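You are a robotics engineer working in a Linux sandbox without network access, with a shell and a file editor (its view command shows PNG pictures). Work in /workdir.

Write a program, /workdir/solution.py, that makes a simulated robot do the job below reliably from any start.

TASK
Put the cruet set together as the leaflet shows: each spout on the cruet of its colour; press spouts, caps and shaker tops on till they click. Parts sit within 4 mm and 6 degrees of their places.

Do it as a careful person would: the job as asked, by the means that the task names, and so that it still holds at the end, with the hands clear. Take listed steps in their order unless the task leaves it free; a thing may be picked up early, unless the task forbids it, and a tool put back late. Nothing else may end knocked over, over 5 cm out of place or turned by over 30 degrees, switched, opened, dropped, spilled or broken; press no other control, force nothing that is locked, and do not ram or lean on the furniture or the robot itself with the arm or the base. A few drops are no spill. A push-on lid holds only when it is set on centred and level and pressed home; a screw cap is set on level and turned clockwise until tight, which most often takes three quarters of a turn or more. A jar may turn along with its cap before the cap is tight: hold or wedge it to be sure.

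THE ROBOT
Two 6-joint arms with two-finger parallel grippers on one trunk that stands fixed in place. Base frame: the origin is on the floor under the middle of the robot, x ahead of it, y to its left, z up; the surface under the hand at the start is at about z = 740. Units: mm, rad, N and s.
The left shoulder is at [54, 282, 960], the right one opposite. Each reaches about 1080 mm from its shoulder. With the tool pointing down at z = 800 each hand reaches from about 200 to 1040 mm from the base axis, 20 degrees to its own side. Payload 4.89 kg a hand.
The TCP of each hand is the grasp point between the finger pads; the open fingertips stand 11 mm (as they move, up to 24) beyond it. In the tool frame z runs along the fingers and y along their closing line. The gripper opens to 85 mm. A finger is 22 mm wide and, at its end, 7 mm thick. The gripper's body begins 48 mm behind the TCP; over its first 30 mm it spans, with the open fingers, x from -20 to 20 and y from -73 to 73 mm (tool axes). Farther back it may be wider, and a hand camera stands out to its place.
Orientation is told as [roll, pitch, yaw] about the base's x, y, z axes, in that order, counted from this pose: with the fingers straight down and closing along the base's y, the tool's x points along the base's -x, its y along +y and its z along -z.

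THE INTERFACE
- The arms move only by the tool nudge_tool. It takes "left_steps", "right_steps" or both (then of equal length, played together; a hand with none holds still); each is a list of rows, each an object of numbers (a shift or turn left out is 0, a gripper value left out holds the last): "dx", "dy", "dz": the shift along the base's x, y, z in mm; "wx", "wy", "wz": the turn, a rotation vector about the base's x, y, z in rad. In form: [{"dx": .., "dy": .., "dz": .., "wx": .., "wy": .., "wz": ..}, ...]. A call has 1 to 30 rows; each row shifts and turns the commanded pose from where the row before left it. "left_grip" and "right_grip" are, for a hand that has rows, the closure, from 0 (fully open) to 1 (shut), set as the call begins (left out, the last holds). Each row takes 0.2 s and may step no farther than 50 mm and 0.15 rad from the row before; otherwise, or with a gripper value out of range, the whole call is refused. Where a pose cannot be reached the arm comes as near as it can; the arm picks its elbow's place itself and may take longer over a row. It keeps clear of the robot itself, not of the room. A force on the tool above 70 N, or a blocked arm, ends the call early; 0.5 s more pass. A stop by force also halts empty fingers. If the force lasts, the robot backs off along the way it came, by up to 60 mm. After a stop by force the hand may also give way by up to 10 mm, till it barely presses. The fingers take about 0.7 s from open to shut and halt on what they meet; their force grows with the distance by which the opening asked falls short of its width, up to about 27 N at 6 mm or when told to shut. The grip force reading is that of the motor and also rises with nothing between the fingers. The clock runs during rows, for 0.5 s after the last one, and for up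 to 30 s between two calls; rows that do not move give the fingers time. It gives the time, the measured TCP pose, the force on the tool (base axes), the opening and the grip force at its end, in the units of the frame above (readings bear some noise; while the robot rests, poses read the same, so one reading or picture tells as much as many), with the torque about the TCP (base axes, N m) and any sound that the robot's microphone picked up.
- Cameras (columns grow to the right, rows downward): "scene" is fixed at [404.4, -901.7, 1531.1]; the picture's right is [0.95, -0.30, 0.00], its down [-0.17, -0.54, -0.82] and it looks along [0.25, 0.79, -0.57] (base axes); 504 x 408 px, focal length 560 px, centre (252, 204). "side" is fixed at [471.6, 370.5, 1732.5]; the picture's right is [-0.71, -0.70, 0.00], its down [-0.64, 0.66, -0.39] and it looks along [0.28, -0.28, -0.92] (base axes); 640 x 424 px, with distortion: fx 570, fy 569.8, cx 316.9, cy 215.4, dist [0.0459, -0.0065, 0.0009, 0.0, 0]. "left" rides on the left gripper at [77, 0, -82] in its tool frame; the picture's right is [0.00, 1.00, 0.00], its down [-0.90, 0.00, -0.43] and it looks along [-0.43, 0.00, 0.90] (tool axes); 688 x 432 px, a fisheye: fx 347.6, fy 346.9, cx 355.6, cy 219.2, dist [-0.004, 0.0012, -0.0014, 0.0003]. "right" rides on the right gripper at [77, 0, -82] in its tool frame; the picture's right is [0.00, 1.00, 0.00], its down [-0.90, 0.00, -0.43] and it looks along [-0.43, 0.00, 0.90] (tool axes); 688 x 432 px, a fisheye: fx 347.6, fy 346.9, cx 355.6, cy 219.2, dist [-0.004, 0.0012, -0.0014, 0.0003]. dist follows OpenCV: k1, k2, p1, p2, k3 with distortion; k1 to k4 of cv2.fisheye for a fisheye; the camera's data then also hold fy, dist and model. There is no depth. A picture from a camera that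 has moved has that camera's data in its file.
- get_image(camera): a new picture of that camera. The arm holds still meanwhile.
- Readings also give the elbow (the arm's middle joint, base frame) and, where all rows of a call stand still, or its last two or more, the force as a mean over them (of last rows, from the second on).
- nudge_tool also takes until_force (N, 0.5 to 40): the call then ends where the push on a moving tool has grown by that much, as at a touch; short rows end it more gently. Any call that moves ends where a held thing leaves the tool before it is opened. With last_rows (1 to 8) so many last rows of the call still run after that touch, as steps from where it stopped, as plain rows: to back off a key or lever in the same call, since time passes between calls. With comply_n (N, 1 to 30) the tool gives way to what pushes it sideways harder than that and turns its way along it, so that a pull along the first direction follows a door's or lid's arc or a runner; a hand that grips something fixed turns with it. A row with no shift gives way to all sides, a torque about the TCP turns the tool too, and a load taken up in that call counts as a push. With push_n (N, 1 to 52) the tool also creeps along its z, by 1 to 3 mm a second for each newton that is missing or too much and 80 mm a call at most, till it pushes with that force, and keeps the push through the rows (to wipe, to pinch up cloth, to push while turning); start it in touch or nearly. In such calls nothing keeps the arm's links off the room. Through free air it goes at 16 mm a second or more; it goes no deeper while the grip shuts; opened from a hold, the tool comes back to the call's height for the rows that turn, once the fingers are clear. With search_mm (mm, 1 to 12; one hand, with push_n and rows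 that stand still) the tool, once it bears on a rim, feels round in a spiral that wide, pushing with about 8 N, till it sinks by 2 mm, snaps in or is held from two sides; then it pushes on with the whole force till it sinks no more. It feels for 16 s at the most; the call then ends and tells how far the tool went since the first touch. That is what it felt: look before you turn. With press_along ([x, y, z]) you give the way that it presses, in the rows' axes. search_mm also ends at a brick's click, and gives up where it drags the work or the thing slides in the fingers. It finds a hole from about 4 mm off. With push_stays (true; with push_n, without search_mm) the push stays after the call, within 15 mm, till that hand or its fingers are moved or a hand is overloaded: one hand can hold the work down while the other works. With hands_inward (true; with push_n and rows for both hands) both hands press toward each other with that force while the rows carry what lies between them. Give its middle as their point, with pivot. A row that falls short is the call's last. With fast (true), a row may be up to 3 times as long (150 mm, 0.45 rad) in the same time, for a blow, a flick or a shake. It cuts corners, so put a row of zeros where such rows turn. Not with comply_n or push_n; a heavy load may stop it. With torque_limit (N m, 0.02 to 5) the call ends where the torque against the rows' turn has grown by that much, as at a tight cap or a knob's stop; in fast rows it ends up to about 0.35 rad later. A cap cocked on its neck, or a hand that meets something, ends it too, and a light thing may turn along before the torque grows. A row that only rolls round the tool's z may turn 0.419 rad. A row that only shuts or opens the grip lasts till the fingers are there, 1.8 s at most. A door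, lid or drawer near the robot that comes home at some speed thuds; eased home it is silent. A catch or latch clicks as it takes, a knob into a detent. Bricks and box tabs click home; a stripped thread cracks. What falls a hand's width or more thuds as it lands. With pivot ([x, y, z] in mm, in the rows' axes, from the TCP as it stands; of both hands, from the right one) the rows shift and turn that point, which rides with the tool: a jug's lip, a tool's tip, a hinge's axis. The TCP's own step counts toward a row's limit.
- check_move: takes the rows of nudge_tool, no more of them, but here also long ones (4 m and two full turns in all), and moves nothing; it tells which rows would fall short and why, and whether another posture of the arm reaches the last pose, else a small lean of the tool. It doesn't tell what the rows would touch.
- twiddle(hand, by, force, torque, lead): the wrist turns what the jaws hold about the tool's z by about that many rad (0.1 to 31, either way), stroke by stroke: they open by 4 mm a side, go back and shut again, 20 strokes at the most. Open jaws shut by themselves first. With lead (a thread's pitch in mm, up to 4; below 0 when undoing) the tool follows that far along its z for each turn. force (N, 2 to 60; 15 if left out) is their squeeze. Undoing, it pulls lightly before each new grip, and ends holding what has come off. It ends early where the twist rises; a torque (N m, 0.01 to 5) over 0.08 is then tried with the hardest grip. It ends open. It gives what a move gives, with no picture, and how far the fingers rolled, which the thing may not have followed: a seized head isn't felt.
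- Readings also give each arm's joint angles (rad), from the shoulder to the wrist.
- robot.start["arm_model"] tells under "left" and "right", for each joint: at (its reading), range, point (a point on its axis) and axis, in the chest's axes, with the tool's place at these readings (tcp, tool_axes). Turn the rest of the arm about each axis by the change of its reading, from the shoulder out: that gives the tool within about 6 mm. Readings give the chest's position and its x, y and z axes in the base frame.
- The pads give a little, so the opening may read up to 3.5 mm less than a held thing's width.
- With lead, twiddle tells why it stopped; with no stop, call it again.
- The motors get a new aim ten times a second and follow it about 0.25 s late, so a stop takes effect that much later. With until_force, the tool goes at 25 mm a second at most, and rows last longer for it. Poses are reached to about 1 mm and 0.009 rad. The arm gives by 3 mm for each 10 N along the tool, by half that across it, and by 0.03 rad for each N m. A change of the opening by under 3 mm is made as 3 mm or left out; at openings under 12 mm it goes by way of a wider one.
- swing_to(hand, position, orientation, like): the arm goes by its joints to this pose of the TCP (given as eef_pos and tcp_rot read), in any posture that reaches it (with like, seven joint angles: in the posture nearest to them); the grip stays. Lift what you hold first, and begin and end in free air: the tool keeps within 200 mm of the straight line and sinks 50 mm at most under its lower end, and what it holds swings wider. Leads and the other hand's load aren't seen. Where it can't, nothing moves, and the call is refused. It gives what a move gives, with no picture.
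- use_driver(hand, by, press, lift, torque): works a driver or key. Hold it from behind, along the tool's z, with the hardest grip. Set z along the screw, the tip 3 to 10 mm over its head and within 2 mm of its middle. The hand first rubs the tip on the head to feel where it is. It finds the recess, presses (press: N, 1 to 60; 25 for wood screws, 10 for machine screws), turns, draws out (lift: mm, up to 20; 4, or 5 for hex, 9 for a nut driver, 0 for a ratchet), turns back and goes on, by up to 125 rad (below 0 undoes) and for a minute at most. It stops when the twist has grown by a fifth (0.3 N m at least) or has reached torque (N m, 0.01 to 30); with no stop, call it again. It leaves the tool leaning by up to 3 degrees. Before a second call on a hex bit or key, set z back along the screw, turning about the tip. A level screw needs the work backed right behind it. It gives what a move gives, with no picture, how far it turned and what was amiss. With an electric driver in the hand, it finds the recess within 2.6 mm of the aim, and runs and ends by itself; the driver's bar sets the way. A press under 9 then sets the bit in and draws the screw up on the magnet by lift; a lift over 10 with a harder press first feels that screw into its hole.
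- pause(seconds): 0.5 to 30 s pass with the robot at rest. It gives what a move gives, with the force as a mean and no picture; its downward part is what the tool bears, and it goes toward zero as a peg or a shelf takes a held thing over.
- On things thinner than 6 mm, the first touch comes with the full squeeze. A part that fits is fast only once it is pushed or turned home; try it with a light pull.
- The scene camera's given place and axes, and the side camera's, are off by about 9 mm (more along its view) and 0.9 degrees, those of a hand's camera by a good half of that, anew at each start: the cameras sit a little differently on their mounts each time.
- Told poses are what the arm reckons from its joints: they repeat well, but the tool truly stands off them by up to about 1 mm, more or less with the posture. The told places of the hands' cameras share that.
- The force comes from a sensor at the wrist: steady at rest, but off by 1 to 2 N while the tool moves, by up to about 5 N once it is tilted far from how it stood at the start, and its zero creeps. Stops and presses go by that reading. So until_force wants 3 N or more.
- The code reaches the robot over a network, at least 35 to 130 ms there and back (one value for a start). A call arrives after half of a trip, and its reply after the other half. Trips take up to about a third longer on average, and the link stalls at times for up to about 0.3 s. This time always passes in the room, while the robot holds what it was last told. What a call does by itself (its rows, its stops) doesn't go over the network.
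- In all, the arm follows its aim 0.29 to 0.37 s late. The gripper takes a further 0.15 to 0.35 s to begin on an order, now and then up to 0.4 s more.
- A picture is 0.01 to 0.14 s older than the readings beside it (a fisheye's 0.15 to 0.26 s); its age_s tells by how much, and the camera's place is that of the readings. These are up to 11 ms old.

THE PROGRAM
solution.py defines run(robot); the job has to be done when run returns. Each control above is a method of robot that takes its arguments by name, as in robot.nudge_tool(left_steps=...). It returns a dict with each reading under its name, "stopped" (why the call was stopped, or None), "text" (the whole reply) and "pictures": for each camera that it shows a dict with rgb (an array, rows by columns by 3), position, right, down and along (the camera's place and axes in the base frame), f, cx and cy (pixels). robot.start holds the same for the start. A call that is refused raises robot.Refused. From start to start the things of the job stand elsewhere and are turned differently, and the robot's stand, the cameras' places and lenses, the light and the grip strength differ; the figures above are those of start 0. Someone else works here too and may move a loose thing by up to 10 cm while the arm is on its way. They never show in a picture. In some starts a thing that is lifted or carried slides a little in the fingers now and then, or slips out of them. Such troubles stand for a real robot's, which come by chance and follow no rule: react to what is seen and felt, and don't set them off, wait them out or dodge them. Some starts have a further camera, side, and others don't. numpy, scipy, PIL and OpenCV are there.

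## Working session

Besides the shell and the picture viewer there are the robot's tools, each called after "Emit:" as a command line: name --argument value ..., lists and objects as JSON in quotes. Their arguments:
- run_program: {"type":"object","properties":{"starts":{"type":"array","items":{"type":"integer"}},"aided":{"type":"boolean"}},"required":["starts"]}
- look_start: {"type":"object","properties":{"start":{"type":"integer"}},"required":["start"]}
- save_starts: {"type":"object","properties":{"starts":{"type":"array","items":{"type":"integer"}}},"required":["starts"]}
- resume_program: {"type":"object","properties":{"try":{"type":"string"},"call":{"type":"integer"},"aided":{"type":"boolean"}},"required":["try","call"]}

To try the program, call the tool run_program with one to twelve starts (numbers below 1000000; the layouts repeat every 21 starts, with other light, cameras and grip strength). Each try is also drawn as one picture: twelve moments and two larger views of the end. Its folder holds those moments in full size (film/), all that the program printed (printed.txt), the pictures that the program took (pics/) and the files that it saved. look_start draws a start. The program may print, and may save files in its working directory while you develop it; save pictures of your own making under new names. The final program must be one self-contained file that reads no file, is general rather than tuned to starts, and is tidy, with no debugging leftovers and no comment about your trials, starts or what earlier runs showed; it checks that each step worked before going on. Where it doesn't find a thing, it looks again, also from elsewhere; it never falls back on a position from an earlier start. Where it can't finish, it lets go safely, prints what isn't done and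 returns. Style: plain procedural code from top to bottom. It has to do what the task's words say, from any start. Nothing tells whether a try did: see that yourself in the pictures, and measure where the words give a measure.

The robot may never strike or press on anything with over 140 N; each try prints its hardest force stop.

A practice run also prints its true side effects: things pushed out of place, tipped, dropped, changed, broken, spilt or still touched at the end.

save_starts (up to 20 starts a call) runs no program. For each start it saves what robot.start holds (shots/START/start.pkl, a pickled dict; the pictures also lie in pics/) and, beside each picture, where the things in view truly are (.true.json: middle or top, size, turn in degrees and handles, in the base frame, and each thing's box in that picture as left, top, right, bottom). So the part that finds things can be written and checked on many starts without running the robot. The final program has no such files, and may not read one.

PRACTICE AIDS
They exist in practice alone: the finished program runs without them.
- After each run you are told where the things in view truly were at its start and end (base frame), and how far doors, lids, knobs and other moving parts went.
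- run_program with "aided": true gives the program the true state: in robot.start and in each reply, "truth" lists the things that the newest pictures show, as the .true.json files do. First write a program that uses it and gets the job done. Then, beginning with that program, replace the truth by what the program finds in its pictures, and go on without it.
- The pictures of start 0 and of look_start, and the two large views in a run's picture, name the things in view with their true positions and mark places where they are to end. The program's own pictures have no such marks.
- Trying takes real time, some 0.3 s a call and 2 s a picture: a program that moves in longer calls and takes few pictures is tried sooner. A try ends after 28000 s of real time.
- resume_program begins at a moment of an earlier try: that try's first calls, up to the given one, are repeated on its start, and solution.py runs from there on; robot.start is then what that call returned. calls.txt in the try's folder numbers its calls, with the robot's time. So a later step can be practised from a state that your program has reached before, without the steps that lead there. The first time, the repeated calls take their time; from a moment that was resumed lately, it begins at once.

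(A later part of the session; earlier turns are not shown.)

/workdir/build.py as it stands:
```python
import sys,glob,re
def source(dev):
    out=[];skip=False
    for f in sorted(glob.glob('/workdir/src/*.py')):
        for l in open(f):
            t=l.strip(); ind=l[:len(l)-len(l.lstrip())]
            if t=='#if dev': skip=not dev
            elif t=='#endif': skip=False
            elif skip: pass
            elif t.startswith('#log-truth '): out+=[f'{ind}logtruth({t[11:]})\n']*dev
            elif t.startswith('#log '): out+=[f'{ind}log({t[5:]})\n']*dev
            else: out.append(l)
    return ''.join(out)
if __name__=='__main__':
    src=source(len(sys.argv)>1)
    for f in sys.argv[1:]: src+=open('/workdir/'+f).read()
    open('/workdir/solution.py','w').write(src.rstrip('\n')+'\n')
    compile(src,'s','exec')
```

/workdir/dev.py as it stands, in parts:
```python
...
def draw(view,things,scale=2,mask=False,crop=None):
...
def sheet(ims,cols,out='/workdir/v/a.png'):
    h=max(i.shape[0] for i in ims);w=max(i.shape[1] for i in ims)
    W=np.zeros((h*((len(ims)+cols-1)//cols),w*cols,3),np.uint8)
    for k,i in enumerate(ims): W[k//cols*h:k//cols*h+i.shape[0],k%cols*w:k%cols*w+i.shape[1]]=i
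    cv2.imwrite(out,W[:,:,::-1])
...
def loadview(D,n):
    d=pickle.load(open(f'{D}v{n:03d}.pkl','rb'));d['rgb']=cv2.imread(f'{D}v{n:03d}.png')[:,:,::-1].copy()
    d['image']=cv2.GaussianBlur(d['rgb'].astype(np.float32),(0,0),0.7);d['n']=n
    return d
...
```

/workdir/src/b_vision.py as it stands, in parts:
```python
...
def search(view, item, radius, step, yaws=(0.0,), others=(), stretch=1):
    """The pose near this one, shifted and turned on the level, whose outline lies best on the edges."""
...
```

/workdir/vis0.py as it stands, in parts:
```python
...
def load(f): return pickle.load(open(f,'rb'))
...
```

Emit:
run_program --starts '[1,6,13]' --aided true

```text
start 1: the program ran to its end; ended at 493 s after 268 calls; force stops 0; side effects: none; picture: runs/010_start1/film.png
truly, at the start (base frame, mm): marble cruet stand middle [443.0, 574.0, 763.0], turned -137.0 degrees; short divider middle [475.0, 875.0, 761.0], turned -97.0 degrees; short divider middle [529.0, 868.0, 761.0], turned -97.0 degrees; long divider middle [584.0, 861.0, 761.0], turned -97.0 degrees; brown soy cruet middle [511.0, 378.0, 788.0], turned -85.0 degrees; blue vinegar cruet middle [535.0, 311.0, 788.0], turned 102.0 degrees; yellow patis cruet middle [538.0, 211.0, 788.0], turned 121.0 degrees; red ketchup cruet middle [431.0, 371.0, 788.0], turned -85.0 degrees; square salt shaker middle [439.0, 291.0, 788.0], turned -85.0 degrees; square pepper shaker middle [409.0, 214.0, 788.0], turned 123.0 degrees; brown cruet spout middle [337.0, 253.0, 760.0], turned -85.0 degrees; white spout cap middle [378.0, 964.0, 752.0], turned -97.0 degrees; blue cruet spout middle [326.0, 368.0, 760.0], turned -85.0 degrees; white spout cap middle [371.0, 914.0, 752.0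], turned -97.0 degrees; yellow cruet spout middle [342.0, 195.0, 760.0], turned -85.0 degrees; white spout cap middle [365.0, 865.0, 752.0], turned -97.0 degrees
truly, at the end (base frame, mm): marble cruet stand middle [443.0, 574.0, 763.0], turned -137.0 degrees; short divider middle [423.0, 555.0, 769.0], turned -47.0 degrees; short divider middle [463.0, 593.0, 769.0], turned -47.0 degrees; long divider middle [443.0, 574.0, 769.0], turned -137.0 degrees; brown soy cruet middle [383.0, 557.0, 796.0], turned -46.0 degrees; blue vinegar cruet middle [464.0, 633.0, 796.0], turned 131.0 degrees; yellow patis cruet middle [421.0, 516.0, 796.0], turned 133.0 degrees; red ketchup cruet middle [503.0, 592.0, 796.0], turned -48.0 degrees; square salt shaker middle [462.0, 554.0, 796.0], turned -47.0 degrees; square pepper shaker middle [424.0, 595.0, 796.0], turned -138.0 degrees; brown cruet spout middle [383.0, 557.0, 844.0], turned -46.0 degrees; white spout cap middle [503.0, 592.0, 858.0], turned -135.0 degrees; blue cruet spout middle [464.0, 633.0, 844.0], turned -51.0 degrees; white spout cap middle [421.0, 516.0, 858.0], turned -135.0 degrees; yellow cruet spout middle [421.0, 516.0, 844.0], turned -17.0 degrees; white spout cap middle [464.0, 633.0, 858.0], turned -111.0 degrees

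start 6: the program ran to its end; ended at 533 s after 283 calls; force stops 0; side effects: none; picture: runs/010_start6/film.png
truly, at the start (base frame, mm): marble cruet stand middle [863.0, 18.0, 763.0], turned -137.0 degrees; short divider middle [1028.0, 252.0, 761.0], turned -138.0 degrees; short divider middle [1065.0, 212.0, 761.0], turned -138.0 degrees; long divider middle [1102.0, 171.0, 761.0], turned -138.0 degrees; brown soy cruet middle [757.0, -156.0, 788.0], turned -135.0 degrees; blue vinegar cruet middle [700.0, -212.0, 788.0], turned -135.0 degrees; yellow patis cruet middle [643.0, -269.0, 788.0], turned -135.0 degrees; red ketchup cruet middle [700.0, -99.0, 788.0], turned -135.0 degrees; square salt shaker middle [626.0, -114.0, 788.0], turned 134.0 degrees; square pepper shaker middle [587.0, -212.0, 788.0], turned -135.0 degrees; brown cruet spout middle [486.0, -105.0, 760.0], turned -170.0 degrees; white spout cap middle [1011.0, 383.0, 752.0], turned -138.0 degrees; blue cruet spout middle [631.0, -20.0, 760.0], turned -135.0 degrees; white spout cap middle [974.0, 349.0, 752.0], turned -138.0 degrees; yellow cruet spout middle [571.0, -49.0, 760.0], turned -56.0 degrees; white spout cap middle [937.0, 316.0, 752.0], turned -138.0 degrees
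truly, at the end (base frame, mm): marble cruet stand middle [863.0, 18.0, 763.0], turned -137.0 degrees; short divider middle [842.0, -1.0, 769.0], turned 133.0 degrees; short divider middle [883.0, 37.0, 769.0], turned 133.0 degrees; long divider middle [862.0, 18.0, 769.0], turned -137.0 degrees; brown soy cruet middle [803.0, 0.0, 796.0], turned -134.0 degrees; blue vinegar cruet middle [885.0, 77.0, 796.0], turned -136.0 degrees; yellow patis cruet middle [842.0, -40.0, 796.0], turned -136.0 degrees; red ketchup cruet middle [922.0, 37.0, 796.0], turned -137.0 degrees; square salt shaker middle [881.0, -2.0, 796.0], turned 131.0 degrees; square pepper shaker middle [844.0, 38.0, 796.0], turned -136.0 degrees; brown cruet spout middle [803.0, 0.0, 844.0], turned -132.0 degrees; white spout cap middle [922.0, 37.0, 858.0], turned -159.0 degrees; blue cruet spout middle [885.0, 77.0, 844.0], turned -135.0 degrees; white spout cap middle [842.0, -40.0, 858.0], turned -167.0 degrees; yellow cruet spout middle [842.0, -40.0, 844.0], turned -48.0 degrees; white spout cap middle [885.0, 77.0, 858.0], turned -152.0 degrees

start 13: the program ran to its end; ended at 491 s after 269 calls; force stops 0; side effects: none; picture: runs/010_start13/film.png
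truly, at the start (base frame, mm): marble cruet stand middle [548.0, 509.0, 763.0], turned 175.0 degrees; short divider middle [511.0, 822.0, 761.0], turned -97.0 degrees; short divider middle [566.0, 815.0, 761.0], turned -97.0 degrees; long divider middle [620.0, 808.0, 761.0], turned -97.0 degrees; brown soy cruet middle [573.0, 312.0, 788.0], turned -92.0 degrees; blue vinegar cruet middle [571.0, 232.0, 788.0], turned -92.0 degrees; yellow patis cruet middle [568.0, 152.0, 788.0], turned -92.0 degrees; red ketchup cruet middle [493.0, 314.0, 788.0], turned -92.0 degrees; square salt shaker middle [491.0, 234.0, 788.0], turned -92.0 degrees; square pepper shaker middle [498.0, 151.0, 788.0], turned -161.0 degrees; brown cruet spout middle [385.0, 209.0, 760.0], turned -92.0 degrees; white spout cap middle [414.0, 910.0, 752.0], turned -97.0 degrees; blue cruet spout middle [389.0, 325.0, 760.0], turned -92.0 degrees; white spout cap middle [407.0, 860.0, 752.0], turned -97.0 degrees; yellow cruet spout middle [365.0, 145.0, 760.0], turned 33.0 degrees; white spout cap middle [401.0, 811.0, 752.0], turned -97.0 degrees
truly, at the end (base frame, mm): marble cruet stand middle [548.0, 509.0, 763.0], turned 175.0 degrees; short divider middle [576.0, 507.0, 769.0], turned -95.0 degrees; short divider middle [520.0, 512.0, 769.0], turned -95.0 degrees; long divider middle [548.0, 510.0, 769.0], turned 175.0 degrees; brown soy cruet middle [601.0, 477.0, 796.0], turned -93.0 degrees; blue vinegar cruet middle [492.0, 487.0, 796.0], turned -95.0 degrees; yellow patis cruet middle [607.0, 533.0, 796.0], turned -5.0 degrees; red ketchup cruet middle [494.0, 543.0, 796.0], turned -96.0 degrees; square salt shaker middle [551.0, 538.0, 796.0], turned -4.0 degrees; square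 pepper shaker middle [546.0, 482.0, 796.0], turned -95.0 degrees; brown cruet spout middle [601.0, 477.0, 844.0], turned -48.0 degrees; white spout cap middle [494.0, 543.0, 858.0], turned -128.0 degrees; blue cruet spout middle [492.0, 487.0, 844.0], turned -82.0 degrees; white spout cap middle [607.0, 533.0, 858.0], turned -128.0 degrees; yellow cruet spout middle [607.0, 533.0, 844.0], turned 75.0 degrees; white spout cap middle [492.0, 487.0, 858.0], turned -129.0 degrees
```

```bash
cd /workdir; for s in 1 6 13; do echo "== $s"; cat runs/010_start$s/printed.txt; grep -E "^(TOUCH|PRESS|LOST|SLIDE)|heard" runs/010_start$s/log.txt | sed -E 's/^  #.*heard/heard/' | tr '\n' ';' | sed 's/TOUCH/\nT/g' ; echo; done
```

```text
== 1
SLIDE 0;
T short divider 1 -3.0 [ 0.49  0.05 -3.02];
T short divider 2 -0.1 [ 0.44  0.36 -0.08];
T long divider 3.0 [0.23 0.22 3.  ];
T long divider 2.9 [0.44 0.17 2.9 ];
T black bottle -0.1 [-0.21  0.69 -0.1 ];
T white bottle 0.4 [ 0.46 -0.09  0.4 ];
T black shaker top 11.1 [-0.24 -0.38 11.1 ];heard: snap;PRESS True [ -0.14   0.42 -12.5 ];
T white shaker top 1.4 [0.31 0.57 1.4 ];heard: snap | stopped in row 15: 
T;PRESS True [  0.11   0.67 -15.1 ];
T brown bottle 0.1 [0.07 0.05 0.1 ];
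T blue bottle -0.4 [ 0.6   0.46 -0.43];
T yellow bottle 0.2 [-0.19  0.3   0.2 ];
T red bottle 0.2 [ 0.13 -0.22  0.2 ];
T brown spout 1.1 [0.64 0.41 1.1 ];heard: snap | stopped in row 15: 
T;PRESS True [  1.04   0.61 -14.5 ];
T blue spout 9.9 [-0.1   0.08  9.9 ];heard: snap;PRESS True [  0.9    0.48 -10.4 ];
T yellow spout 1.0 [ 0.41 -0.12  1.  ];heard: snap | stopped in row 15: 
T;PRESS True [  1.41   0.38 -16.2 ];
T red spout 1.1 [0.9  0.12 1.1 ];heard: snap | stopped in row 15: 
T;PRESS True [  0.8    0.42 -14.9 ];
T brown spout cap 1.2 [-0.28  0.04  1.2 ];heard: snap | stopped in row 9: 
T;PRESS True [ 0.52  0.04 -2.1 ];
T blue spout cap 1.3 [-0.12  0.58  1.3 ];heard: snap | stopped in row 10: 
T;PRESS True [ 0.58  0.48 -3.  ];
T yellow spout cap 1.2 [ 0.26 -0.12  1.2 ];heard: snap | stopped in row 10: 
T;PRESS True [ 0.66  0.28 -2.9 ];
T red spout cap 1.2 [0.07 0.19 1.2 ];heard: snap | stopped in row 10: 
T;PRESS True [ 0.87  0.19 -2.6 ];
== 6
SLIDE 100;
T short divider 1 -0.1 [ 0.65  0.3  -0.11];
T short divider 2 -0.1 [ 0.41  0.15 -0.06];
T long divider 0.1 [-0.45 -0.66  0.13];
T black bottle 0.2 [ 0.73 -0.43  0.2 ];
T white bottle 0.4 [0.01 0.27 0.36];
T black shaker top 11.4 [-0.11 -0.09 11.45];heard: snap;PRESS True [ 1.09  0.01 -2.85];
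T white shaker top 11.4 [ 0.06  0.01 11.43];heard: snap;PRESS True [ 0.36 -0.29 -2.07];
T brown bottle 0.2 [0.35 0.39 0.24];
T blue bottle 0.3 [-0.07 -0.03  0.3 ];
T yellow bottle 0.2 [0.8  0.34 0.16];
T red bottle 0.1 [-0.01 -0.25  0.1 ];
T brown spout 1.4 [ 0.09 -0.01  1.4 ];heard: snap | stopped in row 15: 
T;PRESS True [  1.39   0.09 -10.2 ];
T blue spout 1.4 [ 0.61 -0.43  1.4 ];heard: snap | stopped in row 15: 
T;PRESS True [ 1.81 -0.33 -7.2 ];
T yellow spout 1.2 [0.17 0.13 1.23];heard: snap | stopped in row 13: 
T;PRESS True [ 0.47 -0.07 -2.17];
T red spout 1.3 [-0.17  0.4   1.28];heard: snap | stopped in row 15: 
T;PRESS True [ 0.83 -0.4  -6.92];
T brown spout cap -0.6 [ 0.03  0.5  -0.6 ];heard: snap | stopped in row 11: 
T;PRESS True [ 0.13  0.7  -2.2 ];
T blue spout cap 1.2 [-0.02  0.38  1.17];heard: snap | stopped in row 14: 
T;PRESS True [ 0.28 -0.42 -4.33];
T yellow spout cap 3.0 [-0.07 -0.2   3.03];heard: snap | stopped in row 13: 
T;PRESS True [ 0.23 -0.4  -1.07];
T red spout cap 1.1 [ 0.41 -0.09  1.07];heard: snap | stopped in row 15: 
T;PRESS True [ 1.01 -0.49 -6.03];
== 13
SLIDE 0;
T short divider 1 0.0 [-0.54 -0.03  0.  ];
T short divider 2 0.0 [0.13 0.01 0.  ];
T long divider 0.0 [-0.05  0.31  0.  ];
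T black bottle 0.4 [0.47 0.46 0.4 ];
T white bottle 0.2 [0.36 0.69 0.2 ];
T black shaker top 1.0 [ 0.67 -0.08  1.  ];heard: snap | stopped in row 15: 
T;PRESS True [  1.27   0.52 -15.9 ];
T white shaker top 1.1 [ 0.09 -0.07  1.1 ];heard: snap | stopped in row 15: 
T;PRESS True [  1.19   1.23 -15.2 ];
T brown bottle -0.1 [-0.15  0.31 -0.1 ];
T blue bottle 0.1 [-0.08 -0.27  0.1 ];
T yellow bottle 0.4 [0.19 0.42 0.4 ];
T red bottle 0.5 [0.5  0.43 0.5 ];
T brown spout 1.4 [-0.04 -0.39  1.4 ];heard: snap | stopped in row 15: 
T;PRESS True [  1.76  -0.49 -15.6 ];
T blue spout 11.6 [-0.48 -0.25 11.6 ];heard: snap;PRESS True [ -0.18  -0.05 -13.7 ];
T yellow spout 1.2 [-0.11 -0.19  1.2 ];heard: snap | stopped in row 15: 
T;PRESS True [  0.89  -0.29 -15.9 ];
T red spout 1.1 [0.18 0.35 1.1 ];heard: snap | stopped in row 15: 
T;PRESS True [  1.18   0.95 -15.7 ];heard: snap | stopped in row 5: 
T;
T brown spout cap 0.4 [0.45 0.15 0.4 ];PRESS False [ 1.45  0.65 -3.1 ];
T blue spout cap 1.2 [-0.5  -0.14  1.2 ];heard: snap | stopped in row 10: 
T;PRESS True [-0.   -0.34 -2.7 ];heard: snap | stopped in row 5: 
T;
T yellow spout cap 0.2 [-0.11  0.07  0.2 ];PRESS False [ 0.59  0.17 -3.7 ];
T red spout cap 1.4 [0.12 0.4  1.4 ];heard: snap | stopped in row 11: 
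T;PRESS True [ 0.32  0.2  -4.  ];
```

View /workdir/runs/010_start6/film.png

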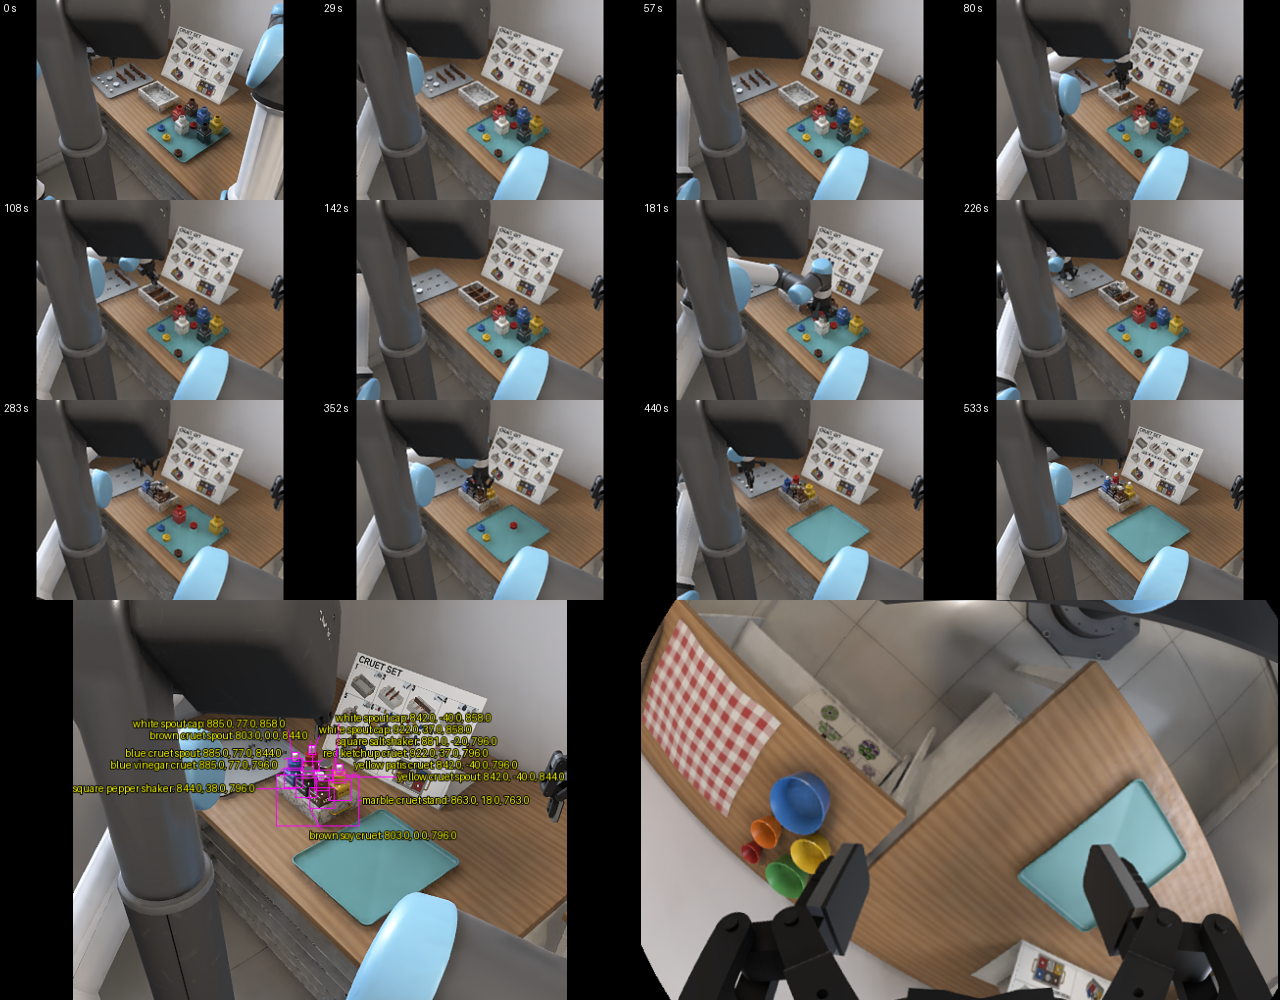

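```bash
cd /workdir && sed -E "s/ \[([-0-9. ]+)\] yaw/ yaw/; s/ +/ /g" runs/010_start1/log.txt | awk '/===== short divider 1/,/===== black bottle/' | cut -c1-230
```

```text
===== short divider 1
PLAN short divider 1 16 (0.74, {'yaw': 0.00, 'pitch': 0, 'along': 0, 'turn': 0.00, 'room': 7.73})
 #24 t=53.4 n=10 d=[ 18. -46.1 -124.2] {'left_grip': 0.74} p=[475.6,875.4,823.6] F=[0.3,-0.3,-0.8] w=22.4 
 #25 VIEW 12
PICK short yaw 82.6 score 0.29 n 191 [0.25 4.66 0. ]
 #26 t=55.9 n=6 d=[ 0.1 4.5 -34.9] {'until_force': 8} p=[475.4,879.0,788.7] F=[-0.3,0.3,-0.6] w=22.4 
 #27 t=57.4 n=1 d=[0. 0. 0.] {'left_grip': 1.0} p=[475.4,879.0,788.8] F=[-0.2,0.4,-0.7] w=6.1 
 #28 t=58.7 n=3 d=[ 0. 0. 14.] p=[475.8,879.1,802.2] F=[0.8,0.1,-0.6] w=6.1 
 #29 t=62.7 n=16 d=[ -52.9 -325.2 45.5] p=[422.6,553.4,848.3] F=[-0.2,0.0,0.1] w=6.1 
 #30 VIEW 13
HELD 0.31 n 111 [ 0.16 -0.07 0. ] free 0.42 [ 4.23 -0.21 3.17] 0.9
stand stand yaw 43.0 score 0.54 n 502 [-0.25 -0.01 0. ]
 #31 t=64.5 n=4 d=[ -2.7 2.8 -11.3] p=[420.1,556.4,836.9] F=[0.4,-0.1,-1.1] w=6.1 
 #32 t=67.8 n=12 d=[ 0. 0. -41.] {'until_force': 4} p=[420.4,556.8,797.0] F=[0.2,-0.1,-0.5] w=6.1 stopped in row 12: TOUCH
TOUCH short divider 1 -3.0 [ 0.49 0.05 -3.02]
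 #33 t=69.8 n=1 d=[0. 0. 0.] {'left_grip': 0.84} p=[420.4,556.8,797.0] F=[0.3,-0.1,-0.9] w=13.9 
 #34 t=71.7 n=6 d=[ 0. 0. 48.] p=[420.0,556.7,845.2] F=[0.3,0.1,-0.3] w=13.9 
 #35 VIEW 14
stand stand yaw 43.2 score 0.55 n 539 [0.11 0.27 0. ]
RESULT short divider 1 short yaw 132.9 score 0.34 n 189 [-0.72 1.17 0. ] free [-0.67 1.09 0.23] 0.33
 TRUTH short divider [423.0, 555.0, 769.0] -47.0 tilt 0
===== short divider 2
PLAN short divider 2 16 (0.90, {'yaw': 0.00, 'pitch': 0, 'along': 0, 'turn': 0.00, 'room': 7.73})
 #36 t=75.4 n=14 d=[109.6 311.4 -21.3] {'left_grip': 0.74} p=[530.1,867.7,823.9] F=[-0.7,0.0,-0.7] w=22.1 
 #37 VIEW 15
PICK short yaw 82.7 score 0.29 n 191 [0.29 3.13 0. ]
 #38 t=77.8 n=6 d=[ 0.2 3.3 -35.1] {'until_force': 8} p=[529.9,870.8,789.0] F=[-0.2,0.6,0.3] w=22.1 
 #39 t=79.2 n=1 d=[0. 0. 0.] {'left_grip': 1.0} p=[529.9,870.8,788.9] F=[0.1,0.6,0.0] w=6.1 
 #40 t=80.5 n=3 d=[ 0. 0. 14.] p=[530.2,870.8,803.1] F=[0.8,0.8,-0.2] w=6.1 
 #41 t=84.4 n=16 d=[ -66.8 -278.3 45.6] p=[463.5,592.4,848.4] F=[0.4,-0.2,-0.9] w=6.1 
 #42 VIEW 16
HELD 0.32 n 111 [0.2 0.01 0. ] free 0.43 [3.33 0.05 0.15] 0.6
stand stand yaw 43.0 score 0.55 n 511 [-0.06 -0.26 0. ]
 #43 t=86.2 n=4 d=[ -2. 2. -14.3] p=[461.6,594.3,834.1] F=[0.0,0.2,-0.3] w=6.1 
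 #44 t=89.3 n=12 d=[ 0. 0. -41.] {'until_force': 4} p=[461.9,595.1,797.0] F=[0.7,1.0,-0.2] w=6.1 stopped in row 12: TOUCH
TOUCH short divider 2 -0.1 [ 0.44 0.36 -0.08]
 #45 t=90.7 n=1 d=[0. 0. 0.] {'left_grip': 0.84} p=[462.0,595.0,797.0] F=[0.0,0.4,-1.2] w=13.9 
 #46 t=92.6 n=6 d=[ 0. 0. 48.] p=[461.8,594.9,845.6] F=[0.3,0.4,-0.7] w=13.9 
 #47 VIEW 17
stand stand yaw 43.0 score 0.52 n 546 [0.1 0.07 0. ]
RESULT short divider 2 short yaw 133.1 score 0.25 n 189 [-0.57 1.17 0. ] free [-0.61 1.22 -0.27] 0.25
 TRUTH short divider [464.0, 593.0, 769.0] -47.0 tilt 0
===== long divider
PLAN long divider 24 (0.47, {'yaw': 0.00, 'pitch': 0, 'along': 0, 'turn': 0.00, 'room': 7.73})
 #48 t=96.3 n=14 d=[122.3 266. -21.5] {'left_grip': 0.74} p=[583.9,861.2,824.2] F=[0.2,0.1,-0.7] w=22.1 
 #49 VIEW 18
PICK long yaw 82.7 score 0.37 n 270 [-0.32 -0.03 0. ]
 #50 t=98.7 n=6 d=[ -0.2 -0.1 -35.2] {'until_force': 8} p=[584.1,860.9,788.3] F=[0.5,0.2,-1.1] w=22.1 
 #51 t=100.4 n=1 d=[0. 0. 0.] {'left_grip': 1.0} p=[584.1,860.9,788.3] F=[0.5,-0.1,-1.0] w=6.1 
 #52 t=101.8 n=3 d=[ 0. 0. 14.] p=[584.2,861.0,802.4] F=[0.4,0.0,-0.9] w=6.1 
 #53 t=105.7 n=16 d=[-141.3 -287.1 45. ] p=[442.1,573.3,847.7] F=[0.1,0.7,-0.1] w=6.1 
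 #54 VIEW 19
HELD 0.29 n 171 [-0.16 0.04 -0. ] free 0.34 [ 0.85 -0.19 5.49] 2.1
stand stand yaw 43.1 score 0.53 n 376 [ 0.19 -0.19 0. ]
 #55 t=107.5 n=4 d=[ 0.3 -0.1 -14.4] p=[442.4,573.8,833.8] F=[0.8,0.5,-0.8] w=6.1 
 #56 t=110.5 n=12 d=[ 0. 0. -41.] {'until_force': 4} p=[442.9,573.8,799.3] F=[-0.9,0.4,-0.7] w=6.1 stopped in row 12: TOUCH
TOUCH long divider 3.0 [0.23 0.22 3. ]
 #57 t=112.0 n=4 d=[ 0. 0. 41.] p=[442.5,573.7,839.9] F=[-0.1,0.5,-0.9] w=6.1 
 #58 t=113.8 n=5 d=[-0.2 -0.2 7.5] p=[442.6,573.8,847.6] F=[0.5,0.7,-0.6] w=6.1 
 #59 VIEW 20
HELD 0.29 n 170 [-0.16 0.01 0. ] free 0.31 [ 1.34 -0.16 2.67] 0.2
stand stand yaw 43.1 score 0.54 n 368 [-0. 0.36 0. ]
 #60 t=115.6 n=4 d=[ -0.1 0.2 -14.4] p=[442.7,573.5,833.3] F=[0.0,0.2,-0.7] w=6.1 
 #61 t=118.7 n=12 d=[ 0. 0. -41.] {'until_force': 4} p=[443.0,574.0,799.2] F=[0.8,1.2,0.2] w=6.1 stopped in row 12: TOUCH
TOUCH long divider 2.9 [0.44 0.17 2.9 ]
 #62 t=120.0 n=1 d=[0. 0. 0.] {'left_grip': 0.84} p=[442.9,573.9,799.3] F=[0.7,0.9,-0.4] w=13.9 
 #63 t=121.9 n=6 d=[ 0. 0. 48.] p=[442.2,573.5,847.5] F=[0.7,0.5,-1.2] w=13.9 
 #64 VIEW 21
stand stand yaw 43.1 score 0.52 n 402 [-0.03 -0.2 0. ]
RESULT long divider long yaw 43.2 score 0.36 n 270 [ 0.14 -0.09 0. ] free [ 0.15 -0.05 0.63] 0.37
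 TRUTH marble cruet stand [443.0, 574.0, 763.0] -137.0 tilt 0
 TRUTH long divider [443.0, 574.0, 769.0] -137.0 tilt 0
===== black bottle
```

```bash
cd /workdir && for s in 1 6 13; do echo "== $s"; grep -E -B1 "^(TOUCH|PRESS)" runs/010_start$s/log.txt | grep -A3 -B1 -E "TOUCH.*(top|spout)" | grep -v '^--' | python3 -c "
import sys,re
L=sys.stdin.read().split('\n')
for i,l in enumerate(L):
    if l.startswith('TOUCH') and ('top' in l or 'spout' in l):
        f=lambda x:re.search(r'F=(\S+)',x)[1]+' '+('SNAP ' if 'snap' in x else '')+(re.search(r'row \d+',x)[0] if 'row ' in x else '-')+' w'+re.search(r' w=(\S+)',x)[1]
        print(l[6:].split('[')[0],f(L[i-1]),'|',f(L[i+1]),L[i+2].split()[-1] if not L[i+2].endswith(' ]') else L[i+2].split()[-2])
"; done
```

```text
== 1
black shaker top 11.1  [0.3,0.1,0.6] row 3 w35.4 | [-2.5,-2.5,19.7] SNAP - w34.0 -12.5
white shaker top 1.4  [-0.3,1.0,-0.5] row 6 w35.4 | [-0.7,0.2,3.9] SNAP row 15 w34.0 -15.1
brown spout 1.1  [0.6,0.5,0.2] row 6 w34.7 | [-1.0,-0.2,3.5] SNAP row 15 w34.0 -14.5
blue spout 9.9  [0.1,1.1,-1.7] row 4 w35.4 | [0.7,-1.1,23.7] SNAP - w34.3 -10.4
yellow spout 1.0  [0.3,0.1,0.4] row 6 w35.4 | [-1.3,-0.1,2.3] SNAP row 15 w34.0 -16.2
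red spout 1.1  [0.1,1.1,0.4] row 6 w35.7 | [0.8,-0.1,3.0] SNAP row 15 w35.4 -14.9
brown spout cap 1.2  [0.5,0.4,0.9] row 5 w16.0 | [-0.5,0.3,3.4] SNAP row 9 w15.6 -2.1
blue spout cap 1.3  [0.9,1.0,0.8] row 5 w16.0 | [-0.5,-0.7,3.3] SNAP row 10 w15.6 -3.
yellow spout cap 1.2  [0.4,-0.2,0.6] row 5 w15.6 | [-0.4,0.0,2.8] SNAP row 10 w15.6 -2.9
red spout cap 1.2  [0.8,0.1,0.7] row 5 w16.0 | [1.1,0.1,3.7] SNAP row 10 w16.0 -2.6
== 6
black shaker top 11.4  [-0.4,-1.1,-0.5] row 3 w34.7 | [-3.3,1.3,28.5] SNAP - w34.4 -2.85]
white shaker top 11.4  [-0.6,0.2,0.1] row 4 w34.4 | [-3.6,-0.4,28.5] SNAP - w34.4 -2.07]
brown spout 1.4  [0.2,-0.5,1.2] row 6 w35.3 | [0.1,-0.8,2.1] SNAP row 15 w34.4 -10.2
blue spout 1.4  [0.3,-1.0,0.6] row 6 w35.3 | [-1.1,0.0,2.2] SNAP row 15 w34.4 -7.2
yellow spout 1.2  [0.0,0.2,0.5] row 6 w35.3 | [-0.9,-0.6,2.6] SNAP row 13 w34.4 -2.17]
red spout 1.3  [0.0,-1.0,0.3] row 6 w35.3 | [0.4,-2.0,2.1] SNAP row 15 w34.4 -6.92]
brown spout cap -0.6  [-0.1,-0.4,0.7] row 5 w15.5 | [-0.7,1.0,3.3] SNAP row 11 w15.5 -2.2
blue spout cap 1.2  [0.5,-1.1,0.1] row 5 w15.5 | [-0.9,-0.8,2.5] SNAP row 14 w15.5 -4.33]
yellow spout cap 3.0  [-0.1,-0.7,0.8] row 5 w15.5 | [-1.8,-1.2,2.4] SNAP row 13 w15.5 -1.07]
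red spout cap 1.1  [-0.1,-0.4,-0.1] row 5 w16.1 | [-0.7,-0.7,2.1] SNAP row 15 w15.5 -6.03]
== 13
black shaker top 1.0  [0.0,0.4,-0.3] row 6 w35.2 | [0.0,-0.3,2.5] SNAP row 15 w34.1 -15.9
white shaker top 1.1  [-0.3,-0.2,1.6] row 6 w35.2 | [0.9,1.5,3.5] SNAP row 15 w34.1 -15.2
brown spout 1.4  [-1.3,0.1,0.5] row 6 w34.5 | [-0.9,0.0,3.2] SNAP row 15 w34.1 -15.6
blue spout 11.6  [-0.5,-0.1,0.6] row 3 w34.5 | [-3.8,-0.6,20.2] SNAP - w34.1 -13.7
yellow spout 1.2  [-0.7,-0.1,0.9] row 6 w35.6 | [-2.6,-1.8,4.7] SNAP row 15 w34.8 -15.9
red spout 1.1  [0.0,0.0,1.4] row 6 w35.6 | [0.8,0.9,0.6] SNAP row 15 w35.2 -15.7
brown spout cap 0.4  [-0.5,0.2,-1.6] SNAP row 5 w15.6 | [-0.9,-0.1,2.8] row 11 w15.6 -3.1
blue spout cap 1.2  [-0.4,0.4,1.4] row 5 w15.6 | [-0.8,-0.1,1.6] SNAP row 10 w15.6 -2.7
yellow spout cap 0.2  [-0.7,0.1,-1.2] SNAP row 5 w15.6 | [-1.9,-0.9,4.6] row 11 w16.0 -3.7
red spout cap 1.4  [0.0,-0.1,1.6] row 5 w15.6 | [-0.4,-0.1,3.6] SNAP row 11 w16.0 -4.
```

```bash
cd /workdir && python3 -c "
import json,glob
f=sorted(glob.glob('shots/0/pics/*.true.json'));print(f)
d=json.load(open(f[-1]));print(d.keys());print(json.dumps({k:(v if k!='things' else v[:2]) for k,v in d.items()})[:1500])
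"; for k in $(seq 0 19); do python3 - <<EOF
import json,glob
for f in glob.glob('shots/$k/pics/*.true.json'):
    t=[t for t in json.load(open(f))['things'] if 'stand' in t['name']]
    if t: print($k,t[0]['centre'],t[0]['yaw'],end=' | '); break
EOF
done
```

```text
['shots/0/pics/000_left.true.json', 'shots/0/pics/000_right.true.json', 'shots/0/pics/000_scene.true.json', 'shots/0/pics/000_side.true.json']
dict_keys(['time_s', 'things'])
{"time_s": 0.0, "things": [{"name": "marble cruet stand", "centre": [794.0, 96.0, 763.0], "size": [228.0, 130.0, 46.0], "yaw": 143.0, "tilt": 0, "foot_top_z": [740.0, 786.0], "box": [303, 159, 339, 196]}, {"name": "short divider", "centre": [974.0, 265.0, 761.0], "size": [112.0, 6.0, 34.0], "yaw": -129.0, "tilt": 0, "foot_top_z": [744.0, 778.0], "box": [140, 205, 205, 222]}]}
0 [794.0, 96.0, 763.0] 143.0 | 1 [443.0, 574.0, 763.0] -137.0 | 2 [713.0, 14.0, 763.0] 169.0 | 3 [448.0, 520.0, 763.0] -92.0 | 4 [430.0, 514.0, 763.0] -46.0 | 5 [839.0, 172.0, 763.0] 164.0 | 6 [863.0, 18.0, 763.0] -137.0 | 7 [805.0, 136.0, 763.0] -151.0 | 8 [800.0, 58.0, 763.0] 121.0 | 9 [824.0, -20.0, 763.0] -64.0 | 10 [733.0, 73.0, 763.0] -152.0 | 11 [778.0, 175.0, 763.0] -30.0 | 12 [764.0, 96.0, 763.0] -139.0 | 13 [548.0, 509.0, 763.0] 175.0 | 14 [486.0, 563.0, 763.0] -24.0 | 15 [787.0, -67.0, 763.0] 146.0 | 16 [756.0, 72.0, 763.0] 132.0 | 17 [832.0, 31.0, 763.0] -58.0 | 18 [761.0, 98.0, 763.0] -59.0 | 19 [785.0, 122.0, 763.0] 114.0 | 
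```

View /workdir/start0/pics/000_side.png

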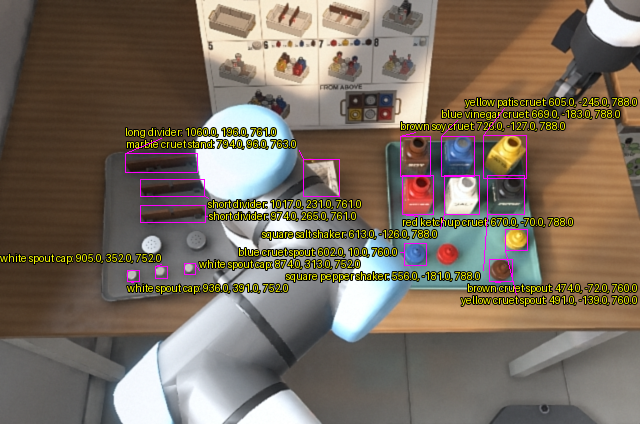

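```bash
cd /workdir && cat > /tmp/t3.py <<'EOF'
import sys,re; sys.path.insert(0,'/workdir')
from dev import *
ims=[]
for k in (1,6,13):
    D=f'/workdir/runs/010_start{k}/'
    L=open(D+'log.txt').read().split('\n')
    for i,l in enumerate(L):
        if l.startswith('PICK top'):
            n=int(L[i-1].split()[-1]); v=loadview(D,n)
            p=np.array([float(x) for x in re.search(r'\[(.*?)\]',l)[1].split()])
            ims.append(draw(v,[],3,crop=(p+[0,0,12],65)))
sheet(ims,3)
EOF
python3 /tmp/t3.py; ls runs; ls v | head -50
```

```text
002_start0
003_start6
004_start6
005_start0
006_start0
007_start0
008_start1
008_start10
008_start11
008_start12
008_start13
008_start15
008_start4
008_start5
008_start6
008_start9
009_start1
009_start13
009_start6
010_start1
010_start13
010_start6
a.png
b.png
left0.png
right0.png
scene0.png
scene1.png
side0.png
```

View /workdir/v/a.png

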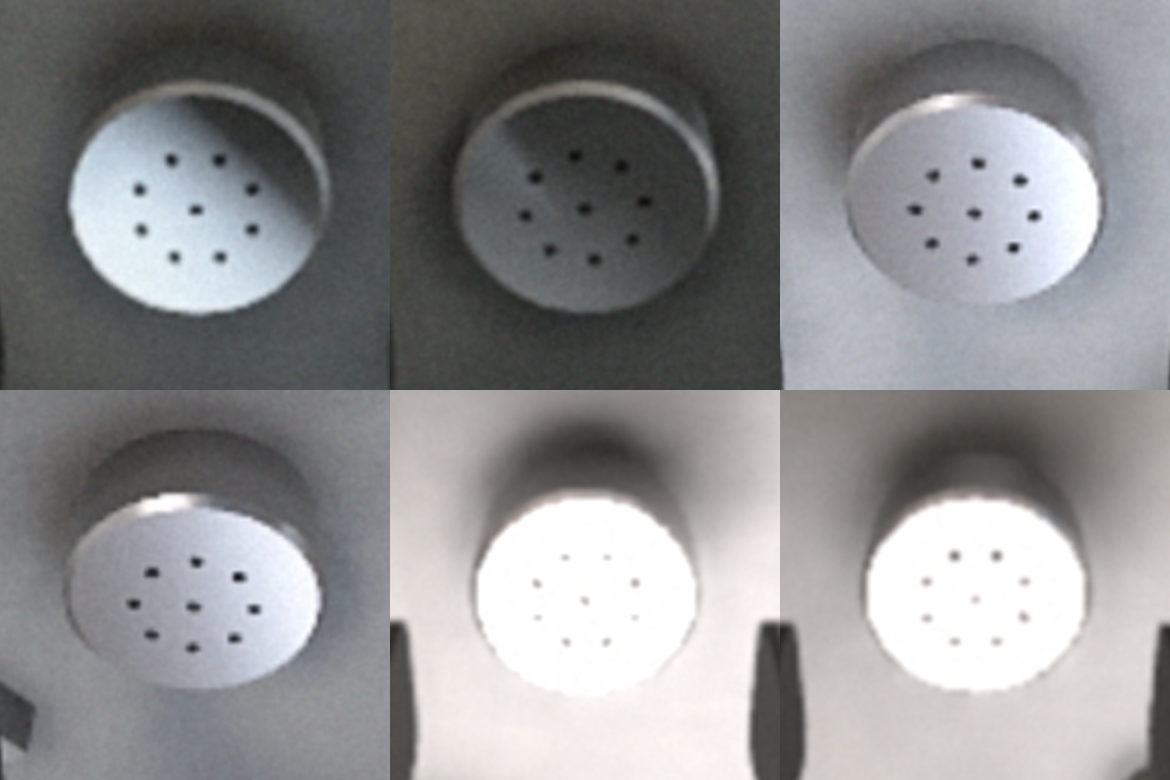

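```bash
cd /workdir && ls runs/002_start0 runs/002_start0/pics runs/004_start6 runs/004_start6/pics runs/005_start0 | head -90 | tr '\n' ' '; cat runs/002_start0/solution.py | head -40
```

```text
runs/002_start0: calls.txt film film.png leaf0.pkl leaf0.png leaf1.pkl leaf1.png pics printed.txt solution.py stand0.pkl stand0.png stand1.pkl stand1.png stand2.pkl stand2.png teal0.pkl teal0.png teal1.pkl teal1.png tray0.pkl tray0.png tray1.pkl tray1.png tray2.pkl tray2.png  runs/002_start0/pics: 000_left.json 000_left.png 000_right.json 000_right.png 000_scene.json 000_scene.png 000_side.json 000_side.png 002_left.json 002_left.png 004_left.json 004_left.png 006_left.json 006_left.png 009_left.json 009_left.png 011_left.json 011_left.png 015_left.json 015_left.png 017_left.json 017_left.png 020_left.json 020_left.png 023_right.json 023_right.png 026_right.json 026_right.png  runs/004_start6: calls.txt film film.png pics printed.txt solution.py  runs/004_start6/pics: 000_left.json 000_left.png 000_right.json 000_right.png 000_scene.json 000_scene.png 000_side.json 000_side.png  runs/005_start0: b0.pkl b0.png b1.pkl b1.png b2.pkl b2.png b3.pkl b3.png b4.pkl b4.png b5.pkl b5.png c0.pkl import numpy as np, cv2, pickle
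from scipy.spatial.transform import Rotation as Rot
R0=np.diag([-1.,1,-1])
def rot_of(rpy): return Rot.from_euler('xyz',rpy).as_matrix()@R0
def tool(yaw,pitch=0.,roll=0.): return rot_of([roll,pitch,yaw])
ST={}
def begin(robot):
    ST['r']=robot; ST['last']=robot.start
    for h in('left','right'):
        ST[h]=[np.array(robot.start[h+'_eef_pos'],float),rot_of(robot.start[h+'_tcp_rot'])]
def go(h,p,R=None,step=45.,**kw):
    r=ST['last']
    p0,Ra=np.array(r[h+'_eef_pos']),rot_of(r[h+'_tcp_rot'])
    if R is None: R=Ra
    d=np.array(p,float)-p0; w=Rot.from_matrix(R@Ra.T).as_rotvec()
    n=int(max(1,np.ceil(np.linalg.norm(d)/step),np.ceil(np.linalg.norm(w)/0.14)))
    row=dict(zip(('dx','dy','dz','wx','wy','wz'),map(float,np.r_[d,w]/n)))
    while n>0:
        m=min(n,30); n-=m
        r=ST['r'].nudge_tool(**{h+'_steps':[row]*m},**kw); ST['last']=r
    print('go',h,np.round(p,1),'->',r[h+'_eef_pos'],r[h+'_tcp_rot'],r['stopped'],list(r.get('pictures',{})))
    return r
def snap(h,name):
    r=ST['r'].get_image(camera=h)
    pic=r['pictures'][h]
    pickle.dump({**pic,'reply':{k:v for k,v in r.items() if k!='pictures'},'last':{k:v for k,v in ST['last'].items() if k!='pictures'}},open(name+'.pkl','wb'))
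    cv2.imwrite(name+'.png',pic['rgb'][:,:,::-1])
    return r
def run(robot):
    begin(robot)
    print([t['name'] for t in robot.start['truth']])
    print([m for m in dir(robot) if not m.startswith('_')])
    a=np.radians(-45)
    r=go('left',[800,90,1020],tool(a,-0.5)); print(r['text']); print(r.keys())
    r=snap('left','leaf0'); print(r['text']); print(r.keys())
    print(r.get('truth'))
    go('left',[850,40,980],tool(a,-0.5)); snap('left','leaf1')
    go('left',[794,96,900],tool(np.radians(-37))); r=snap('left','stand0'); 
    go('left',[794,96,830],tool(np.radians(-37))); r=snap('left','stand1'); 
    go('left',[794,96,830],tool(np.radians(53))); r=snap('left','stand2'); 
```

```bash
cd /workdir && python3 -c "
import cv2
im=cv2.imread('runs/002_start0/leaf1.png'); im=cv2.rotate(im,cv2.ROTATE_180)
cv2.imwrite('v/a.png',cv2.resize(im,None,fx=2.2,fy=2.2,interpolation=cv2.INTER_CUBIC))"
```

```text
(no output)
```

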